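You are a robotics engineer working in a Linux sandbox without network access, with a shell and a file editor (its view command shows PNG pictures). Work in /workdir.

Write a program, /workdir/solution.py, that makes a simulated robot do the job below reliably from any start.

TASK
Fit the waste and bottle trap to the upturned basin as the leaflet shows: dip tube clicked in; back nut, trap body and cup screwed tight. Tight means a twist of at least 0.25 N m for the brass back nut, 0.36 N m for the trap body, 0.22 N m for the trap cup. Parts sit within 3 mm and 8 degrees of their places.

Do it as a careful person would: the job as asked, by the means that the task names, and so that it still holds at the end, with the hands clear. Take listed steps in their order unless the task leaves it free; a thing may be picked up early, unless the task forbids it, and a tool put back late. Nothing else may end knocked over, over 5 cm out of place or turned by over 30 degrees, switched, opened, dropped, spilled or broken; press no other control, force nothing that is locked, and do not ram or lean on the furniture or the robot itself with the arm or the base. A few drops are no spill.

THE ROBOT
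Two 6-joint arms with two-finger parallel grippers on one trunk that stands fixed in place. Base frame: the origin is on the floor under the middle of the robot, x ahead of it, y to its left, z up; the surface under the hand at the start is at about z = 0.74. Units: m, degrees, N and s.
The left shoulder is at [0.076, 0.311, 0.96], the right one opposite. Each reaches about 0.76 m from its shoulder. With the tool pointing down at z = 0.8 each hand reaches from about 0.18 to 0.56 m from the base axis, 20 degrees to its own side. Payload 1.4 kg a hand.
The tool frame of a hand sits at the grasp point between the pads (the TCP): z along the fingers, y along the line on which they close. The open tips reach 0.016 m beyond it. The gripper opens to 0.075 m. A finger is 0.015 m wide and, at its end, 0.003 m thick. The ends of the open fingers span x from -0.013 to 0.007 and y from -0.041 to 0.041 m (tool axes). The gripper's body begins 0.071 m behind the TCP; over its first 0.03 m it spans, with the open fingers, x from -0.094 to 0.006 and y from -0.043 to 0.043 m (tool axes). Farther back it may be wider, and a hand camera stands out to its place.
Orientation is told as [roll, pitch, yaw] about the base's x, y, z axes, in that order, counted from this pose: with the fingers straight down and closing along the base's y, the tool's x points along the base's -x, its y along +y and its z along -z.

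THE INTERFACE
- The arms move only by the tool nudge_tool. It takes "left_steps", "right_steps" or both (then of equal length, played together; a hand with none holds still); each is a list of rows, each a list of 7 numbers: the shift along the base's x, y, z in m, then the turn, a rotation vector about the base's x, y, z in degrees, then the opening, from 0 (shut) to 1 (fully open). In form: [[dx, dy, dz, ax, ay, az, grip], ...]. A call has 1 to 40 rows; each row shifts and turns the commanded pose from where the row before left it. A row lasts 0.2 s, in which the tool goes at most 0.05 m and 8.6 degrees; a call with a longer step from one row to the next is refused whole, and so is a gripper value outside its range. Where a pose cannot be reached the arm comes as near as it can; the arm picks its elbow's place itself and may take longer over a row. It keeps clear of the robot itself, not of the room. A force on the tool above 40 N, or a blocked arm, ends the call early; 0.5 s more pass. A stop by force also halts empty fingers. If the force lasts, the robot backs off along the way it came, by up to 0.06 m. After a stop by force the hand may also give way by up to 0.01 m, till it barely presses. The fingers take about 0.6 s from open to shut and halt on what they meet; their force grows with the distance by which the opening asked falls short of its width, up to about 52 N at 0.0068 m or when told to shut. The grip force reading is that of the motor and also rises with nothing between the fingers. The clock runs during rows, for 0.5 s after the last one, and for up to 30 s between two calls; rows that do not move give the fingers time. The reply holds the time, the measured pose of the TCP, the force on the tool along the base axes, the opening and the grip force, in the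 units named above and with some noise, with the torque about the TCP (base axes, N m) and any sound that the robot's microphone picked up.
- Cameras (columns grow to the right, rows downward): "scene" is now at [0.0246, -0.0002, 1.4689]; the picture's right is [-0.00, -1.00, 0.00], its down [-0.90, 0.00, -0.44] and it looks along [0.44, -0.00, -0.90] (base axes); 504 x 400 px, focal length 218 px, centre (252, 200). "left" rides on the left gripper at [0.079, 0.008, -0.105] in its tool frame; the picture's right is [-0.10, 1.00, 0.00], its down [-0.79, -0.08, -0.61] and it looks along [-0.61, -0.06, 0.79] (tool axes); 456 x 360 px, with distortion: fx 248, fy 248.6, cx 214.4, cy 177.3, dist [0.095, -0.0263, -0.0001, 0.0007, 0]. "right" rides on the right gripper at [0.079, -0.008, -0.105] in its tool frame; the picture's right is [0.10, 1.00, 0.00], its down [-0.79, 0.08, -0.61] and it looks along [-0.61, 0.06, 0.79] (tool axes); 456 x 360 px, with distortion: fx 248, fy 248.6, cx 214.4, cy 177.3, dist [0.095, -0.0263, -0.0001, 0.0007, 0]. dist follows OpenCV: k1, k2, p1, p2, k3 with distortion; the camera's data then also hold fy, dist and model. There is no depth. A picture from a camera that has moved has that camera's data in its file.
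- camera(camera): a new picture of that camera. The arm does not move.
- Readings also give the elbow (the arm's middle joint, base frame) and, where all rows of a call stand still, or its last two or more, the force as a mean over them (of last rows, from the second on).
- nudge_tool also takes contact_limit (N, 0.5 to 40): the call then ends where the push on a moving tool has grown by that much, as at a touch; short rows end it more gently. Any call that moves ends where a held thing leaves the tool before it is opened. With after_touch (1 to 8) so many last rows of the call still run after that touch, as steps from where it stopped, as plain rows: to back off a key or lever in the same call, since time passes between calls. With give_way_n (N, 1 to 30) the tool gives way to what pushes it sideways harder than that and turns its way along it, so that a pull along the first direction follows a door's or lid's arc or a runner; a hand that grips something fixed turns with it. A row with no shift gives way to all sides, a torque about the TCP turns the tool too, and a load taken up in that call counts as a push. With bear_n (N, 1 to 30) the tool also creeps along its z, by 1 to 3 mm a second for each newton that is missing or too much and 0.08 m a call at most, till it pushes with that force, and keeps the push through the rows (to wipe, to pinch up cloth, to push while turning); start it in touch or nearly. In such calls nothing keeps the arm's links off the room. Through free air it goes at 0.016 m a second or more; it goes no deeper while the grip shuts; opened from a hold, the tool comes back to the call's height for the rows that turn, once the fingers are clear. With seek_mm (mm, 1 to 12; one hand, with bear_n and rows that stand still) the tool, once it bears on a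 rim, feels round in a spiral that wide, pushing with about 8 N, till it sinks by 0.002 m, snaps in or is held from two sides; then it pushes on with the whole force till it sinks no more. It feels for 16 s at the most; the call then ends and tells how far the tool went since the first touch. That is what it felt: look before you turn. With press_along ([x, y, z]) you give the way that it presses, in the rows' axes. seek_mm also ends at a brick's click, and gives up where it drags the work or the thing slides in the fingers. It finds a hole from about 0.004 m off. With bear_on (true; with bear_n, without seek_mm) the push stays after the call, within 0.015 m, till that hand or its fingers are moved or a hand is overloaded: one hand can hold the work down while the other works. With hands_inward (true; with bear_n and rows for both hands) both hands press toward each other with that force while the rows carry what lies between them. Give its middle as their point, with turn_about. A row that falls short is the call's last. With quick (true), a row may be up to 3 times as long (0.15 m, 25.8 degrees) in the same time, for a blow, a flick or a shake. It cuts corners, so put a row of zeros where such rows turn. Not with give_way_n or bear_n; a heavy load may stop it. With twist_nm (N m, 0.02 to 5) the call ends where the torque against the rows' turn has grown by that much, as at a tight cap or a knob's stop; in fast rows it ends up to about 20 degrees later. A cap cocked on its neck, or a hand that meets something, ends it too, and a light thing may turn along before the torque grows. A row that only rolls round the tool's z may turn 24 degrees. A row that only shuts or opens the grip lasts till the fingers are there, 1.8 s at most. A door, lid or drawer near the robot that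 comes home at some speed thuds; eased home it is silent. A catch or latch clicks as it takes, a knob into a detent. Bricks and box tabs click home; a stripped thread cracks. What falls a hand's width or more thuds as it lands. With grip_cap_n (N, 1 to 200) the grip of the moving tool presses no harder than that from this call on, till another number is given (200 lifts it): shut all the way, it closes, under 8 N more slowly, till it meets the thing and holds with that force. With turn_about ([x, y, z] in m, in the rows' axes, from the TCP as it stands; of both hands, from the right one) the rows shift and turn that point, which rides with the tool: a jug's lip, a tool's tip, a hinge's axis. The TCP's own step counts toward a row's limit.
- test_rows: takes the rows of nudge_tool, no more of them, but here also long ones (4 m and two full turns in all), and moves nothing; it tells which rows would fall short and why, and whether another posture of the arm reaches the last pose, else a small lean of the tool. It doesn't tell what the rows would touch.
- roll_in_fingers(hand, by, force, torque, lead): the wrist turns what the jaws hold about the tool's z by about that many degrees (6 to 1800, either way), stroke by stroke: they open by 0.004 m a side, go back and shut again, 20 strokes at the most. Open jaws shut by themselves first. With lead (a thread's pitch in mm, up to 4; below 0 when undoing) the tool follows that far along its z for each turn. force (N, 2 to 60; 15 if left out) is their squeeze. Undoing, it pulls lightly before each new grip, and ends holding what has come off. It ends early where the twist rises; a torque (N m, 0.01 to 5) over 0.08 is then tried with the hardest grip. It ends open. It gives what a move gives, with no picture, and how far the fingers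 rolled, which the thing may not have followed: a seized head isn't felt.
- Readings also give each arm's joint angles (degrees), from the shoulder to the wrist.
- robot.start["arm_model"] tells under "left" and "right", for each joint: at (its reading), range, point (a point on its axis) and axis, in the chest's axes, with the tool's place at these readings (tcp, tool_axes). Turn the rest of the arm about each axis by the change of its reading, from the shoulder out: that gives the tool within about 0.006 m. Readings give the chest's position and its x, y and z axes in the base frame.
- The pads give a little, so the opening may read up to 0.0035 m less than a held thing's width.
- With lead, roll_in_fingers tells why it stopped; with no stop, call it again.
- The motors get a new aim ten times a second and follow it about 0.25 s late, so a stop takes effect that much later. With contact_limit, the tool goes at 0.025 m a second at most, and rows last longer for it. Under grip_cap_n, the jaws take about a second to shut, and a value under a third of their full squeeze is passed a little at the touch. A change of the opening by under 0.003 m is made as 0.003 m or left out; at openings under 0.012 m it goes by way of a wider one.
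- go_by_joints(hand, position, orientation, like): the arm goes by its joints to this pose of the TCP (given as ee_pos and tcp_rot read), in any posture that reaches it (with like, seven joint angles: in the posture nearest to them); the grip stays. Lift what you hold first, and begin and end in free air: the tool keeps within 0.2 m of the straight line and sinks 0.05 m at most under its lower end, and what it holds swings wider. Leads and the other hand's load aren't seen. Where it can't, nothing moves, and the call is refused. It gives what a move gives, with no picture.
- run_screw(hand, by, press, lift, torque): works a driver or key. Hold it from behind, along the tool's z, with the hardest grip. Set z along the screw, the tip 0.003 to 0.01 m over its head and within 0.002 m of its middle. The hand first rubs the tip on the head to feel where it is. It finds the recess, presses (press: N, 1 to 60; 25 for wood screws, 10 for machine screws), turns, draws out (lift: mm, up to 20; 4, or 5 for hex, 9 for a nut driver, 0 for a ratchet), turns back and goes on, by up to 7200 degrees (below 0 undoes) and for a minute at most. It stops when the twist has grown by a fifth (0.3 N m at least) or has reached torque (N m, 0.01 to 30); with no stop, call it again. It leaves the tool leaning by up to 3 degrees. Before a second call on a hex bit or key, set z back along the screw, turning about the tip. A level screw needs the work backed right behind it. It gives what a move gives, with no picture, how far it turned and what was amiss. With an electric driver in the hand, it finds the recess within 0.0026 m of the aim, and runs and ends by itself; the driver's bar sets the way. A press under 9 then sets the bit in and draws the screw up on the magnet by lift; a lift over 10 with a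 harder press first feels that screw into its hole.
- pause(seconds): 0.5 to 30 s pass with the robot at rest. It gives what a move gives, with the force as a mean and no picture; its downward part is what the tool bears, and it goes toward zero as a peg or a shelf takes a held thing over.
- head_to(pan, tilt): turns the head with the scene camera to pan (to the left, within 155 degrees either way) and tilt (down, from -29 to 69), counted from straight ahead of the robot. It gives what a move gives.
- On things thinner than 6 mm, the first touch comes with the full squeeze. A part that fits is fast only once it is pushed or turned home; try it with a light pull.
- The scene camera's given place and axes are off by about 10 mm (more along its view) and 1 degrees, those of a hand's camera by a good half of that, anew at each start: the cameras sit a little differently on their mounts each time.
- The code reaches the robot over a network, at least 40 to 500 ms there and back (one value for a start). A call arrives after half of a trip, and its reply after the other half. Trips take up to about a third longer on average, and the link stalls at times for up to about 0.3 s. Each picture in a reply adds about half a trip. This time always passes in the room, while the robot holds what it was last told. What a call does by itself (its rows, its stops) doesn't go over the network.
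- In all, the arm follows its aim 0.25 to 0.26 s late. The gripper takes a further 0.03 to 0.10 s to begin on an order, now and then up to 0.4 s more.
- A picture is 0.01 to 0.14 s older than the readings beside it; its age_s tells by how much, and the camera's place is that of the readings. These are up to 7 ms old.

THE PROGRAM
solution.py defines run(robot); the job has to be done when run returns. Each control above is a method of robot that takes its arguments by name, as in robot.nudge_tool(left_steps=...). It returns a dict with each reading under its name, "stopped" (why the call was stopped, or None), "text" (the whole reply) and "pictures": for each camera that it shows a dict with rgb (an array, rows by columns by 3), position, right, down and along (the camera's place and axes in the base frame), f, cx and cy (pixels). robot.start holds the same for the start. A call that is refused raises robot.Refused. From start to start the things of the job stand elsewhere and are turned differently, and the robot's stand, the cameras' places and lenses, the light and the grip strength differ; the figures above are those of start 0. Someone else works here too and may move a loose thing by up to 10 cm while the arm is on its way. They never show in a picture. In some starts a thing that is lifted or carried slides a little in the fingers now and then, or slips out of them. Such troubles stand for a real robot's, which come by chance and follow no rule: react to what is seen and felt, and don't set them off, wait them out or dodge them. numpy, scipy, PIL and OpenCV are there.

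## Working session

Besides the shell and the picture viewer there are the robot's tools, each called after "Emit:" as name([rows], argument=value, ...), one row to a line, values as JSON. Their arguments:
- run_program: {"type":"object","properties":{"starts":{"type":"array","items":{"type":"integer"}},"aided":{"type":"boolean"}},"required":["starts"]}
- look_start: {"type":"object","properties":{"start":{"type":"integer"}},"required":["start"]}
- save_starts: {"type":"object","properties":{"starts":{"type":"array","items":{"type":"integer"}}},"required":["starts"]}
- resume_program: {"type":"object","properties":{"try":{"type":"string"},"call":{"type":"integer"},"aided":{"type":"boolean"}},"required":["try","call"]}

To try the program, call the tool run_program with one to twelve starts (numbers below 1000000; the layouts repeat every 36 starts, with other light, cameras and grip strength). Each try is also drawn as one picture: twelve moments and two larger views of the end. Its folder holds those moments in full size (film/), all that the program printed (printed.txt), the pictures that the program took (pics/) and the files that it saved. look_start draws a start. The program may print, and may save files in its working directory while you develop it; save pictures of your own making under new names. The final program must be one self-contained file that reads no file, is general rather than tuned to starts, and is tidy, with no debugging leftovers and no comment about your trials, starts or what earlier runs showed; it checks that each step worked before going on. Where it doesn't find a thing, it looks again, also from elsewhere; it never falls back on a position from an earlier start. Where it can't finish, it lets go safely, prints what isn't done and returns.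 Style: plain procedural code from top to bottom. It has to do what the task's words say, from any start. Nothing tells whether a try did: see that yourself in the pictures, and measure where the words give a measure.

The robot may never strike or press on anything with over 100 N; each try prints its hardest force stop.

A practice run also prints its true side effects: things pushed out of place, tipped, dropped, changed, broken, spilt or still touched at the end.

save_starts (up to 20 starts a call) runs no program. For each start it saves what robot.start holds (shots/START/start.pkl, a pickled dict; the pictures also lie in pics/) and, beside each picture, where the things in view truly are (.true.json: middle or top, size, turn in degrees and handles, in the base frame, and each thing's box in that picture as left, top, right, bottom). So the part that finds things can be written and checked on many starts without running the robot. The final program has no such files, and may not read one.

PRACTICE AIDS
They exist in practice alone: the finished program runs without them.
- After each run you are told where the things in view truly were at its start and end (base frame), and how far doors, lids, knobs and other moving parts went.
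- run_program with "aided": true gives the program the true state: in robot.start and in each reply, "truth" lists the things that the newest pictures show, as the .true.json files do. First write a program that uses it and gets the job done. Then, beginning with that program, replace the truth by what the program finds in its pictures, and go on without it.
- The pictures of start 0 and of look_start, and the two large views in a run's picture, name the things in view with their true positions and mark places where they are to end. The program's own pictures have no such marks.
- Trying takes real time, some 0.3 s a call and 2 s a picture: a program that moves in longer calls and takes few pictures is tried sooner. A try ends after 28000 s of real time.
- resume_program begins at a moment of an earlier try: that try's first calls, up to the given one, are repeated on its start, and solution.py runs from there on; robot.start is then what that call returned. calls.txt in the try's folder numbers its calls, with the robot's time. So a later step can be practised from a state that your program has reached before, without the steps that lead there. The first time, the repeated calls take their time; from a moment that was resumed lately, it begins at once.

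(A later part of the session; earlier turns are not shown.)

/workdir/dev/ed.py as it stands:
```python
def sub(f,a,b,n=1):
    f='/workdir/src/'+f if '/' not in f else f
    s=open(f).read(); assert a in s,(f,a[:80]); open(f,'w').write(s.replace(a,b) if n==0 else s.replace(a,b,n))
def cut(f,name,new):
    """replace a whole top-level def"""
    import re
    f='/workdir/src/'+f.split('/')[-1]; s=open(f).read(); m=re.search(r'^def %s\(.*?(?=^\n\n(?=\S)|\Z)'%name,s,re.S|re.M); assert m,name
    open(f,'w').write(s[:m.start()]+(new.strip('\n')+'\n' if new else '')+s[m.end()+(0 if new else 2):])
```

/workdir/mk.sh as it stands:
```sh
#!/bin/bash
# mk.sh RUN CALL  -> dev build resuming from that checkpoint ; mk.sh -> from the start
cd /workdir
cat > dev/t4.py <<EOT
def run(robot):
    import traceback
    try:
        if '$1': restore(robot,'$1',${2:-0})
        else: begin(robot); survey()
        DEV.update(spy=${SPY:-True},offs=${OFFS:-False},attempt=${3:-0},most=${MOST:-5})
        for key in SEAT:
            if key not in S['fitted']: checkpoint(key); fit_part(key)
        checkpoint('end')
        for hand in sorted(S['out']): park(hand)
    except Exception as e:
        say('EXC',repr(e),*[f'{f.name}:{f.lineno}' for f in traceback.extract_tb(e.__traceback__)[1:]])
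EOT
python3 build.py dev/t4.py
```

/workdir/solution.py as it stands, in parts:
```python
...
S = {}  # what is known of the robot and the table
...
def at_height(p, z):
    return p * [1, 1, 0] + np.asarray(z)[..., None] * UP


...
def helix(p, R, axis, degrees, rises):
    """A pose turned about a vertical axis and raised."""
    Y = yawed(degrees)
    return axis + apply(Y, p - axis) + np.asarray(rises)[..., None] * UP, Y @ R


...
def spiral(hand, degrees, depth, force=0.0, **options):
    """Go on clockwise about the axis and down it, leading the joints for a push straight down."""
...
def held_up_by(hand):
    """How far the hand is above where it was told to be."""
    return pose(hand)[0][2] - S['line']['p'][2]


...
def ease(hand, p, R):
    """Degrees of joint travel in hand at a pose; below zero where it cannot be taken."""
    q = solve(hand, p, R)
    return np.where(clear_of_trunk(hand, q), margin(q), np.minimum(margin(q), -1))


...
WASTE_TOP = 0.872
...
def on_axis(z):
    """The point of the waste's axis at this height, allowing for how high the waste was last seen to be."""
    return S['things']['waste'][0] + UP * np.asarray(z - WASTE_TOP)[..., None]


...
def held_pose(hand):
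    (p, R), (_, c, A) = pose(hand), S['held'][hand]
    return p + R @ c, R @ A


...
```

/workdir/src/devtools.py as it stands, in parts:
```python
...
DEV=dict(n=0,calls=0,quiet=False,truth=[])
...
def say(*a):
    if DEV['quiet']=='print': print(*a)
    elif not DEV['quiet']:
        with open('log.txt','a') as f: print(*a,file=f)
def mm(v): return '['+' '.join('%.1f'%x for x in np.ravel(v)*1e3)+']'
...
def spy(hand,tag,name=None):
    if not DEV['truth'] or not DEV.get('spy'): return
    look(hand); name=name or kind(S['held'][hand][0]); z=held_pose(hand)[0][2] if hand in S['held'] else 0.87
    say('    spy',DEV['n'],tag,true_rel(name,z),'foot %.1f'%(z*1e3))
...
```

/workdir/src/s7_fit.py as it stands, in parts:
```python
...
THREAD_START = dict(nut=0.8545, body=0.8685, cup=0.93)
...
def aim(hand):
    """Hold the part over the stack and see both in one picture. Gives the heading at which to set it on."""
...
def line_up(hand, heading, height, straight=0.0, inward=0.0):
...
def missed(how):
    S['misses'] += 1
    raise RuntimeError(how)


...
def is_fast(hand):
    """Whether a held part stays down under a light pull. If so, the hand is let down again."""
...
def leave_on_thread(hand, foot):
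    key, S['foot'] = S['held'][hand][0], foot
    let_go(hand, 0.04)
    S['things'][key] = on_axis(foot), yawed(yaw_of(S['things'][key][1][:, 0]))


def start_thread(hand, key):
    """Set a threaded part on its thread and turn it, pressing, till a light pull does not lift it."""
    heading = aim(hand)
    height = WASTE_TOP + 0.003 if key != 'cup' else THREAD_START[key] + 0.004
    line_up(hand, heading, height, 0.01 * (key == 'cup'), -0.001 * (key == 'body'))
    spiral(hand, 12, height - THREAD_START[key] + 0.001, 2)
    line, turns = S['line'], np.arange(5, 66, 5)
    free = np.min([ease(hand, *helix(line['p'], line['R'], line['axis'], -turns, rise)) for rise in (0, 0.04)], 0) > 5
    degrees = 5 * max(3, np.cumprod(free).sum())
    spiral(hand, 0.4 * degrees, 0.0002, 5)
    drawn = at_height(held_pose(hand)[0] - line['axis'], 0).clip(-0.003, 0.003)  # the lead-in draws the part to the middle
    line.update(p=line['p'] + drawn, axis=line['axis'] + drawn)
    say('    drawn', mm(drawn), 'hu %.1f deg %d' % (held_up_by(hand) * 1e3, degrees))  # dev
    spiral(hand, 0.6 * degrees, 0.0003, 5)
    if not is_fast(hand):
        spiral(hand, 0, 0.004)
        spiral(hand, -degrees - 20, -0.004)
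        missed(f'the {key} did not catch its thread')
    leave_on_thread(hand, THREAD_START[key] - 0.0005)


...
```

```bash
cd /workdir; cat src/devtools.py | cut -c1-200; cat sm.sh; cat dev/f5.py
```

```text
import pickle,os,time
np.set_printoptions(precision=4,suppress=True,linewidth=170)
DEV=dict(n=0,calls=0,quiet=False,truth=[])
SH={'upturned steel basin':'basin','brass back nut':'nut','grey overflow collar':'collar','trap body':'body','grey dip tube':'tube','trap cup':'cup','white plastic washer':'white','small red washer':'
def say(*a):
    if DEV['quiet']=='print': print(*a)
    elif not DEV['quiet']:
        with open('log.txt','a') as f: print(*a,file=f)
def mm(v): return '['+' '.join('%.1f'%x for x in np.ravel(v)*1e3)+']'
STD=('stops so far','t:','left_','right_','chest','head pan','left joints','right joints')
def note(r):
    if DEV.get('dump'):
        with open('replies.pkl','ab') as f: pickle.dump(({h:(S['sent'][h],joints(h),r[h+'_contact_force'],r[h+'_wrist_torque']) for h in SIDE},r['stopped']),f)
    DEV['calls']+=1; x=' | '.join(l for l in r['text'].split('\n') if l and not l.startswith(STD))
    if x not in('','done','ok'): say('   !! c%d'%DEV['calls'],x.replace('; the commanded pose is now the measured one','').replace('the torque grew by the amount asked','twist')[:200])
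def keep_picture(view,reply):
    DEV['n']+=1; DEV['calls']+=1; view['n']=DEV['n']; h=view.get('hand','scene')
    if 'truth' in reply: DEV['truth']=reply['truth']
    pickle.dump(dict(pic=reply['pictures'][h],truth=reply.get('truth'),tag='',hand=h,q=view.get('q'),width=width(h) if h in SIDE else 0,state={k:S.get(k) for k in('mount','errors','things','held','boa
def show_fit(view,name,fit):
    if DEV['quiet']: return
    with open('fits.pkl','ab') as f: pickle.dump((view['n'],name,fit['c'],fit['A'],fit['match'],*fit['dbg']),f)
def tr(name,near=None):
    c=[t for t in DEV['truth'] if SH.get(t['name'])==name]
    if near is not None: c.sort(key=lambda t:np.linalg.norm(np.array(t['centre'])-near))
    return c[0] if c else None
def true_rel(name,z):
    b=tr('basin')
    if b is None: return ''
    t=tr(name,np.r_[b['centre'][:2],z])
    return '' if t is None else '{%s t%d y%d}'%(' '.join('%.0f'%x for x in (np.array(t['centre'])-np.array(b['centre'])*[1,1,0])*1e3),t['tilt'],t['yaw'])
def checkpoint(tag):
    say('== %s call %d t%.0f'%(tag,DEV['calls'],S['reply']['t']),time.strftime('%H:%M'),'cpu %.0f'%time.process_time()); pickle.dump(({k:v for k,v in S.items() if k!='robot'},dict(DEV)),open('state_%d
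def restore(robot,run,call):
    import glob
    s,d=pickle.load(open(sorted(glob.glob('/workdir/runs/%s*/state_%d.pkl'%(run,call)))[-1],'rb')); S.update(s,robot=robot); S.setdefault('failed',[]); S.setdefault('mirages',[]); S.setdefault('trail'
def load_view(run,n):
    import glob
    d=pickle.load(open(sorted(glob.glob('/workdir/runs/%s*/v%03d.pkl'%(run,n)))[-1],'rb')); S.update({k:v for k,v in d['state'].items() if v is not None}); DEV['truth']=d['truth'] or []
    v=dict(make_view(d['pic']),n=n,rgb=d['pic']['rgb'])
    return v if d['hand']=='scene' else mask_hand(placed(dict(v,hand=d['hand'],q=d['q'])),d['width'])
def true_off(key):
    name=kind(key)
    if key not in S['things']: return ''
    c,A=S['things'][key]; m=middle_of(name,c,A)+A[:,0]*dict(collar=0.0115,body=0.0145).get(name,0); t=tr(name,m)
    return '' if t is None else '{off %s y%d/%d}'%(' '.join('%.0f'%x for x in (m-t['centre'])*1e3),t['yaw'],yaw_of(A[:,2 if is_lying(name,A) else 0]))
def spy(hand,tag,name=None):
    if not DEV['truth'] or not DEV.get('spy'): return
    look(hand); name=name or kind(S['held'][hand][0]); z=held_pose(hand)[0][2] if hand in S['held'] else 0.87
    say('    spy',DEV['n'],tag,true_rel(name,z),'foot %.1f'%(z*1e3))
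def dump(name,x):
    if not DEV['quiet']:
        with open(name+'.pkl','ab') as f: pickle.dump(x,f)
def undump(run,name):
    import glob
    out=[]
    for fn in sorted(glob.glob('/workdir/runs/%s*/%s.pkl'%(run,name))):
        with open(fn,'rb') as f:
            while True:
                try: out.append(pickle.load(f))
                except EOFError: break
    return out
def where(e):
    import traceback
    return repr(e)+' '+' '.join(f'{f.name}:{f.lineno}' for f in traceback.extract_tb(e.__traceback__)[1:])
def dev_stop(): raise InterruptedError('too many troubles')
#!/bin/bash
# sm.sh N : one summary per last N runs
for R in $(ls -d /workdir/runs/* | tail -${1:-1}); do echo "$(basename $R): $(grep -E '^==|TROUBLE|^EXC|seated.*False' $R/log.txt | grep -v '== retry' | sed -E 's/== (first |second )?([a-z]+) call ([0-9]+) t.*/\2@\3/; s/ TROUBLE (the )?(.*)/<\2>/; s/ out of the fingers//; s/ seated.*False.*/<unseated>/' | uniq -c | sed -E 's/^ +1 //; s/^ +([0-9]+) /\1x/' | tr '\n' ' ' | cut -c1-${2:-520})"; done
import glob,re,sys
key=sys.argv[1]; lo=int(sys.argv[2]) if len(sys.argv)>2 else 84
for R in sorted(glob.glob('/workdir/runs/[01][0-9][0-9]_*')):
    if int(R.split('/')[-1][:3])<lo: continue
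    try: L=open(R+'/log.txt').read().split('\n')
    except: continue
    on=False; o=[]; t=d=pl=''
    for i,l in enumerate(L):
        if l.startswith('== ') and 'retry' not in l: on=l.split()[1]==key
        if not on: continue
        if l.startswith(' plan'): pl=l.split()[2][0]+l.split()[6]
        if 'truly' in l: t=re.sub(r' y.*','}',l.split('truly ')[1])
        if 'drawn' in l: d=re.sub(r' 0.0\]',']',l.split('drawn ')[1]).replace(' deg ','/')
        if 'pulled up' in l:
            tip=re.search(r'tip (\S+)',L[i-1]); 
            o.append('%s %s %s up%s t%s %s'%(pl,t,d,l.split()[2],tip and tip[1],'NO' if 'did not catch' in L[i+1]+L[i+2] else 'ok'))
        if 'tight after' in l: o.append('T'+l.split()[2])
    if o: print(R.split('/')[-1][1:].replace('_start','_'),' | '.join(o))
```

```bash
cd /workdir; cat src/s1_arm.py | sed -n 100,335p; python3 dev/f5.py cup 81 | cut -c1-330
```

```text
    z = np.cumsum([UPPER * np.cos(shoulder), -FORE * np.sin(fore), -WRIST * np.cos(pitch)], 0)
    return SHOULDER[hand] + np.stack([out * np.cos(swing), out * np.sin(swing), z], -1)


def forward(hand, q):
    angles = np.stack([q[..., 0], q[..., 1:4].sum(-1) - np.pi, np.pi / 2 - q[..., 4]], -1)
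    R = Rotation.from_euler('ZYX', angles.reshape(-1, 3)).as_matrix().reshape(angles.shape + (3,))
    R = R @ yawed(-np.degrees(q[..., 5])) @ DOWN_POSE
    return arm_points(hand, q)[2] + R @ ROLL_TO_TCP, R


def inverse(hand, p, R):
    centre = p - R @ ROLL_TO_TCP - SHOULDER[hand]
    swing = yaw_of(centre)
    M = yawed(-swing) @ R @ DOWN_POSE
    pitch = np.arctan2(M[..., 0, 2], M[..., 2, 2])
    pitch = np.where(pitch > 2, pitch - 2 * np.pi, pitch)
    out = np.hypot(centre[..., 0], centre[..., 1]) - 0.02 + WRIST * np.sin(pitch)
    z = centre[..., 2] + WRIST * np.cos(pitch)
    bend = np.arccos(np.clip((out ** 2 + z ** 2 - UPPER ** 2 - FORE ** 2) / (2 * UPPER * FORE), -1, 1))
    shoulder = np.arctan2(out, z) - np.arctan2(FORE * np.sin(bend), UPPER + FORE * np.cos(bend))
    elbow = bend + FORE_BEND
    lean = np.pi / 2 + np.arcsin(np.clip(M[..., 1, 2], -1, 1))
    roll = -np.arctan2(M[..., 1, 0], M[..., 1, 1])
    return np.stack([np.radians(swing), shoulder, elbow, pitch + np.pi - shoulder - elbow, lean, roll], -1)


def margin(q):
    return np.degrees(np.minimum(q - Q_LOW, Q_HIGH - q).min(-1))


def joint_error(q, errors):
    """What the joints truly differ from their readings: zero offsets and sag under the arm's weight."""
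    d = np.zeros_like(q) + errors[:6]
    d[..., 1] += errors[9] * np.sin(q[..., 1])
    d[..., 2] += errors[10] * np.sin(q[..., 1] + q[..., 2] - FORE_BEND)
    d[..., 3] += errors[11] * np.sin(q[..., 1:4].sum(-1)) * np.sin(q[..., 4])
    return d


def true_pose(hand, q, errors=None):
    errors = S['errors'][hand] if errors is None else errors
    p, R = forward(hand, q + joint_error(q, errors))
    return p + R @ errors[6:9], R


def solve(hand, p, R):
    """Joint readings at which the tool truly has this pose."""
    errors = S['errors'][hand]
    q = inverse(hand, p - R @ errors[6:9], R)
    return q - joint_error(q - joint_error(q, errors), errors)


def read_pose(hand, reply=None):
    reply = reply or S['reply']
    R = Rotation.from_euler('xyz', reply[hand + '_tcp_rot'], degrees=True).as_matrix() @ DOWN_POSE
    return np.array(reply[hand + '_ee_pos'], float), R


def joints(hand):
    return inverse(hand, *read_pose(hand))


def pose(hand):
    return true_pose(hand, joints(hand))


def width(hand):
    return S['reply'][hand + '_grip_width']


def twist(hand):
    """Torque that resists a clockwise turn about the vertical through the tool."""
    return S['reply'][hand + '_wrist_torque'][2]


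# ---------------------------------------------------------------- moving

SAG = np.radians([0, -0.21, -0.17, 0, 0, 0])
FRICTION = np.radians([0.42, -0.08, 0.99, 0.86, 0.81, 0.69])
FRICTION_PER_METRE = np.radians([0, 3.66, 0, 0, 0, 0])
STIFFNESS = np.array([80, 80, 80, 10, 10, 10])  # N m per radian
LEAST_MOVE = np.radians([1.0, -1.2, 1.5, -1.5, 1.5, 1.5])


def anchor(hand):
    """After a stop the commanded pose is only roughly known: set it to the measured one."""
    reply = S['reply']
    try:
        DEV['calls'] += 1  # dev
        S['reply'] = S['robot'].go_by_joints(hand=hand, position=reply[hand + '_ee_pos'], orientation=reply[hand + '_tcp_rot'],
                                             like=reply[hand + '_joint angles'])
    except S['robot'].Refused:
        say('   anchor refused')  # dev
        return
    S['sent'][hand] = read_pose(hand, reply)
    say('   anchor', mm(read_pose(hand)[0] - S['sent'][hand][0]), S['reply']['stopped']) if S['reply']['stopped'] or np.linalg.norm(read_pose(hand)[0] - S['sent'][hand][0]) > 0.003 else None  # dev
    S['adrift'].discard(hand)


def send(hand, aims, rest=3, **options):
    """Play joint aims as rows of the tool, in whole tenths of a mm. False if the arm was stopped or fell short."""
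    if hand in S['adrift'] and len(aims):
        anchor(hand)
    rows = []
    for aim in aims:
        (p0, R0), (p, R) = S['sent'][hand], forward(hand, aim)
        shift, rotation = p - p0, np.degrees(turn_of(R @ R0.T))
        n = int(max(np.linalg.norm(shift) / 0.049, np.linalg.norm(rotation) / 8.5)) + 1
        shift, rotation = np.round(shift / n, 4), np.round(rotation / n, 2)
        rows += [[*shift.tolist(), *rotation.tolist(), S['grip'][hand]]] * n
        S['sent'][hand] = p0 + n * shift, turn(np.radians(n * rotation)) @ R0
    rows += [[0, 0, 0, 0, 0, 0, S['grip'][hand]]] * rest
    S['heard'] = ''
    for first in range(0, len(rows), 40):
        reply = S['reply'] = S['robot'].nudge_tool(**{hand + '_steps': rows[first:first + 40]}, **options)
        note(reply)  # dev
        S['heard'] += reply['text']
        if reply['stopped'] or 'as far as the arm can' in reply['text']:
            S['sent'][hand], S['lead'][hand] = read_pose(hand), np.zeros(6)
            S['adrift'].add(hand)
            if hand in S['held'] and 'left the tool' in reply['text']:
                check_held(hand)
            return False
    return True


def follow(hand, qs, bias=0.0, **options):
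    """Go through joint postures, leading each joint by as much as friction makes it trail."""
    last, lead, aims = joints(hand), S['lead'][hand], []
    for q, extra in zip(qs, bias + 0 * qs):
        step = np.where(abs(q - last) > np.radians(0.04), q - last, 0)
        friction = FRICTION + FRICTION_PER_METRE * apart(arm_points(hand, q)[2], SHOULDER[hand])
        lead = np.where(step != 0, SAG + np.sign(step) * friction, lead)
        last = last + step
        aims.append(q + lead + extra)
    S['lead'][hand] = lead
    return send(hand, aims, **options)


def go(hand, p, R, step=0.01, **options):
    """Go in a straight line."""
    p0, R0 = pose(hand)
    v = turn_of(R @ R0.T)
    n = int(max(np.linalg.norm(p - p0) / step, np.degrees(np.linalg.norm(v)) / 6)) + 1
    u = np.arange(1, n + 1)[:, None] / n
    qs = solve(hand, p0 + u * (p - p0), turn(u * v) @ R0)
    return follow(hand, qs.clip(Q_LOW + 0.03, Q_HIGH - 0.03), **options)


def lift(hand, height):
    p, R = pose(hand)
    return go(hand, p + UP * height, R)


def helix(p, R, axis, degrees, rises):
    """A pose turned about a vertical axis and raised."""
    Y = yawed(degrees)
    return axis + apply(Y, p - axis) + np.asarray(rises)[..., None] * UP, Y @ R


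def stroke(hand, p, R, axis, straight=0.0, bias=0.0, size=1.0):
    """Rise and come down to a pose with a slight turn about a vertical axis, the last stretch straight.

    Every joint then ends a move of its own, so none sticks. Gives by how much the joints missed the pose.
    """
    rises = np.linspace(straight + 0.03 * size, 0, int(straight / 0.005) + 11)
    share = (rises - straight).clip(0) / (0.03 * size)
    for twirl in (15, 7, -7, 0):
        qs = solve(hand, *helix(p, R, axis, share * twirl * size, rises))
        if margin(qs).min() > 2:
            break
    span = qs[0] - solve(hand, p + UP * straight, R)
    way = np.sign(np.where(abs(span) > np.radians(0.3) * size, span, LEAST_MOVE))
    qs += share[:, None] * (way * np.maximum(abs(span), abs(LEAST_MOVE) * max(size, 0.5)) - span)
    p0, R0 = pose(hand)
    up = qs[rises > min(p0[2] - p[2] + 0.004, rises[0] - 0.001)][::3][::-1]
    if apart(p0, p) > 0.012 and p0[2] < p[2] + rises[0]:
        up = solve(hand, at_height(p0, p[2] + rises[0]), R0)[None]
    follow(hand, np.vstack([up, qs[:1], qs]).clip(Q_LOW + 0.03, Q_HIGH - 0.03), bias)
    dump('strokes', (hand, qs[-1], qs[-1] - joints(hand), bias + 0 * span, span, straight, twirl, p - pose(hand)[0]))  # dev
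    return qs[-1] - joints(hand)


def come_to(hand, p, R, axis, straight, bias, tolerance, size=1.0):
    """Stroke down to a pose till the hand is there, ready to go on along that axis. bias: how a like stroke missed.

    Gives how far off the hand has ended.
    """
    needs, blocked = [bias], 0
    for tries in range(8):
        bias = np.mean(needs, 0).clip(-0.025, 0.025)
        needs.append(bias + stroke(hand, p, R, axis, straight, bias, size))
        off = (pose(hand)[0] + pose(hand)[1] @ (R.T @ (axis - p)) - axis) * [1, 1, 0.6]
        say('    off', mm(off)) if np.linalg.norm(off) > tolerance and DEV.get('offs') else None  # dev
        blocked = blocked + 1 if off[2] > 0.004 else 0
        if np.linalg.norm(off) < tolerance + 0.00015 * tries or S['reply']['stopped'] or blocked == 3:
            break
    say('    OFF', mm(off), np.degrees(bias).round(1)) if np.linalg.norm(off) > tolerance + 0.00015 * tries else None  # dev
    S['line'] = dict(p=p, R=R, axis=axis, bias=np.mean(needs, 0).clip(-0.025, 0.025))
    return np.linalg.norm(off)


def spiral(hand, degrees, depth, force=0.0, **options):
    """Go on clockwise about the axis and down it, leading the joints for a push straight down."""
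    line, n = S['line'], int(max(abs(degrees) / 3.2, abs(depth) / 0.003, force / 3)) + 1
    u = np.arange(1, n + 1) / n
    p, R = helix(line['p'], line['R'], line['axis'], -degrees * u, -depth * u)
    qs = solve(hand, p, R).clip(Q_LOW + 0.02, Q_HIGH - 0.02)
    rise = (forward(hand, qs[:, None] + 1e-5 * np.eye(6))[0] - forward(hand, qs)[0][:, None])[..., 2] / 1e-5
    push = line.get('force', 0) + u * (force - line.get('force', 0))
    done = follow(hand, qs, line['bias'] - push[:, None] * rise / STIFFNESS, **options)
    line.update(zip('pR', (p[-1], R[-1]) if done else pose(hand)), force=force * done)
    S['touched'] += 1
    return done


def held_up_by(hand):
    """How far the hand is above where it was told to be."""
    return pose(hand)[0][2] - S['line']['p'][2]


def set_grip(hand, opening, force=200, rows=4):
    S['grip'][hand] = float(np.clip(opening / OPEN, 0, 1))
    send(hand, [], rest=rows, grip_cap_n=force)
    return width(hand)


def squeeze(hand, opening, force):
    """Close on something soft, and wait till the fingers have come to rest."""
    before = set_grip(hand, opening, force, 6)
    for _ in range(4):
        if before - set_grip(hand, opening, force, 2) < 0.0004:
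            break
        before = width(hand)
    return width(hand)
81_10 r20 {-2 0 959 t0}  up1.4 t1.1 ok | T1005
81_11 r30 {0 0 956 t0}  up0.6 t0.6 ok | T1017
81_14 r30 {0 0 954 t0}  up1.2 t1.5 ok | T1042
81_15 r35 {2 2 956 t2}  up2.2 t1.2 ok | T1041
81_16 r40 {-3 -1 957 t2}  up1.6 t0.6 ok | T1031
81_17 l30 {0 0 954 t0}  up1.9 t2.1 ok | T1033
81_19 l35 {0 0 954 t0}  up1.1 t0.8 ok | T1005
81_20 r35 {0 4 956 t2}  up2.5 t1.3 ok | T1017
82_18 r45 {0 2 956 t4}  up2.6 t2.7 ok | T1035
82_24 r35 {-2 2 957 t1}  up11.8 t3.2 NO | r35 {3 4 954 t2}  up4.7 t2.2 ok | T1048
82_25 r45 {1 1 958 t1}  up1.4 t1.6 ok | T1018
82_26 r40 {0 0 954 t0}  up16.7 t2.5 NO | r40 {0 0 954 t0}  up3.1 t1.8 ok | T1067
82_29 r35 {1 1 956 t3}  up5.1 t2.0 ok
82_30 r25 {2 -2 957 t0}  up0.4 t1.3 ok | T1034
82_32 r40 {0 0 954 t0}  up8.7 t4.2 NO | r40 {3 1 955 t1}  up2.2 t17.1 ok
84_2 r35 {0 0 954 t0} [-0.6 -1.3] hu -0.6/65 up1.7 t0.7 ok | T1003
84_21 r50 {2 11 954 t16} [3.0 -3.0] hu -2.3/65 up3.5 t9.6 NO | r50 {0 -8 957 t4} [-1.1 0.6] hu 0.1/65 up7.2 t5.2 NO | r50 {-4 -10 959 t2} [-3.0 3.0] hu -1.2/65 up9.4 t3.9 NO | r50 {-1 -2 957 t1} [-1.1 2.2] hu 0.0/65 up2.7 t1.8 ok | T1011
84_23 r50 {0 0 954 t0} [0.3 -3.0] hu 2.4/50 up2.2 t0.7 ok | T1071
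84_27 r50 {0 0 954 t0} [-0.1 -3.0] hu -5.3/65 up9.5 t1.3 NO | r50 {3 3 956 t3} [2.6 0.9] hu 0.5/65 up9.4 t4.2 NO | r50 {-1 0 955 t2} [0.3 0.6] hu 3.7/65 up5.6 t2.4 NO | r50 {4 0 957 t5} [-0.0 -3.0] hu 3.5/65 up1.8 t1.9 ok | T1029
84_29 r35 {3 2 956 t1} [-0.2 -3.0] hu 2.4/65 up9.1 t2.3 NO | r35 {0 4 956 t0} [-1.5 -3.0] hu 0.3/65 up3.2 t0.8 ok | T1017
84_31 r45 {0 0 956 t2} [2.9 -3.0] hu 4.0/60 up8.3 t1.1 NO | r45 {0 0 954 t0} [3.0 -3.0] hu 2.9/60 up6.1 t0.2 NO | r45 {0 1 958 t2} [3.0 -3.0] hu -1.0/60 up2.7 t11.0 NO | r45 {0 0 954 t0} [-2.2 -3.0] hu 3.0/65 up2.0 t0.4 ok | T1062
84_32 r40 {1 6 956 t2} [0.4 -3.0] hu 0.0/65 up1.9 t2.3 ok | T1042
84_33 r45 {0 8 957 t3} [2.2 -3.0] hu 2.5/55 up2.5 t1.1 ok | T1062
```

```bash
cd /workdir; cp -r src src_bak15; cat > /tmp/e.py <<'EOF'
import sys; sys.path.insert(0,'dev')
from ed import *
cut('s7_fit.py','start_thread','''def touch_down(hand, depth):
    """Go down in small turning steps till the held part rests on something."""
    start = held_up_by(hand)
    for _ in range(round(depth / 0.002)):
        spiral(hand, 2.5, 0.002)
        if held_up_by(hand) > start + 0.0025:
            break
    say('    touched', mm(held_pose(hand)[0] - on_axis(THREAD_START['cup'])), 'hu %.1f from %.1f' % (held_up_by(hand) * 1e3, start * 1e3))  # dev
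    spy(hand, 'touched')  # dev
    return max(0, held_up_by(hand) - start)


def start_thread(hand, key):
    """Set a threaded part on its thread and turn it, pressing, till a light pull does not lift it."""
    heading, excess = aim(hand), 0
    if key == 'cup':
        line_up(hand, heading, THREAD_START[key] + 0.008, 0.005)
        excess = touch_down(hand, 0.016)
    else:
        line_up(hand, heading, WASTE_TOP + 0.003, 0, -0.001 * (key == 'body'))
        spiral(hand, 12, WASTE_TOP + 0.004 - THREAD_START[key], 2)
    line, turns, press = S['line'], np.arange(5, 66, 5), 4 if key == 'cup' else 5
    free = np.min([ease(hand, *helix(line['p'], line['R'], line['axis'], -turns, rise)) for rise in (0, 0.04)], 0) > 5
    degrees = 5 * max(3, np.cumprod(free).sum())
    spiral(hand, 0.4 * degrees, 0.0002 - excess, press)
    drawn = at_height(held_pose(hand)[0] - line['axis'], 0).clip(-0.003, 0.003)  # the lead-in draws the part to the middle
    line.update(p=line['p'] + drawn, axis=line['axis'] + drawn)
    say('    drawn', mm(drawn), 'hu %.1f deg %d' % (held_up_by(hand) * 1e3, degrees))  # dev
    spy(hand, 'drawn')  # dev
    spiral(hand, 0.6 * degrees, 0.0003, press)
    spy(hand, 'turned')  # dev
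    if not is_fast(hand):
        spiral(hand, 0, 0.004)
        spiral(hand, -degrees - 20, -0.004)
        missed(f'the {key} did not catch its thread')
    leave_on_thread(hand, THREAD_START[key] - 0.0005)
''')
sub('devtools.py',"if not DEV['truth'] or not DEV.get('spy'): return","if not DEV['truth'] or not (DEV.get('spy') or hand in S['held'] and S['held'][hand][0]=='cup'): return")
EOF
python3 /tmp/e.py; SPY=False MOST=8 ./mk.sh; python3 -c "import ast;ast.parse(open('solution.py').read())"
```

```text
(no output)
```

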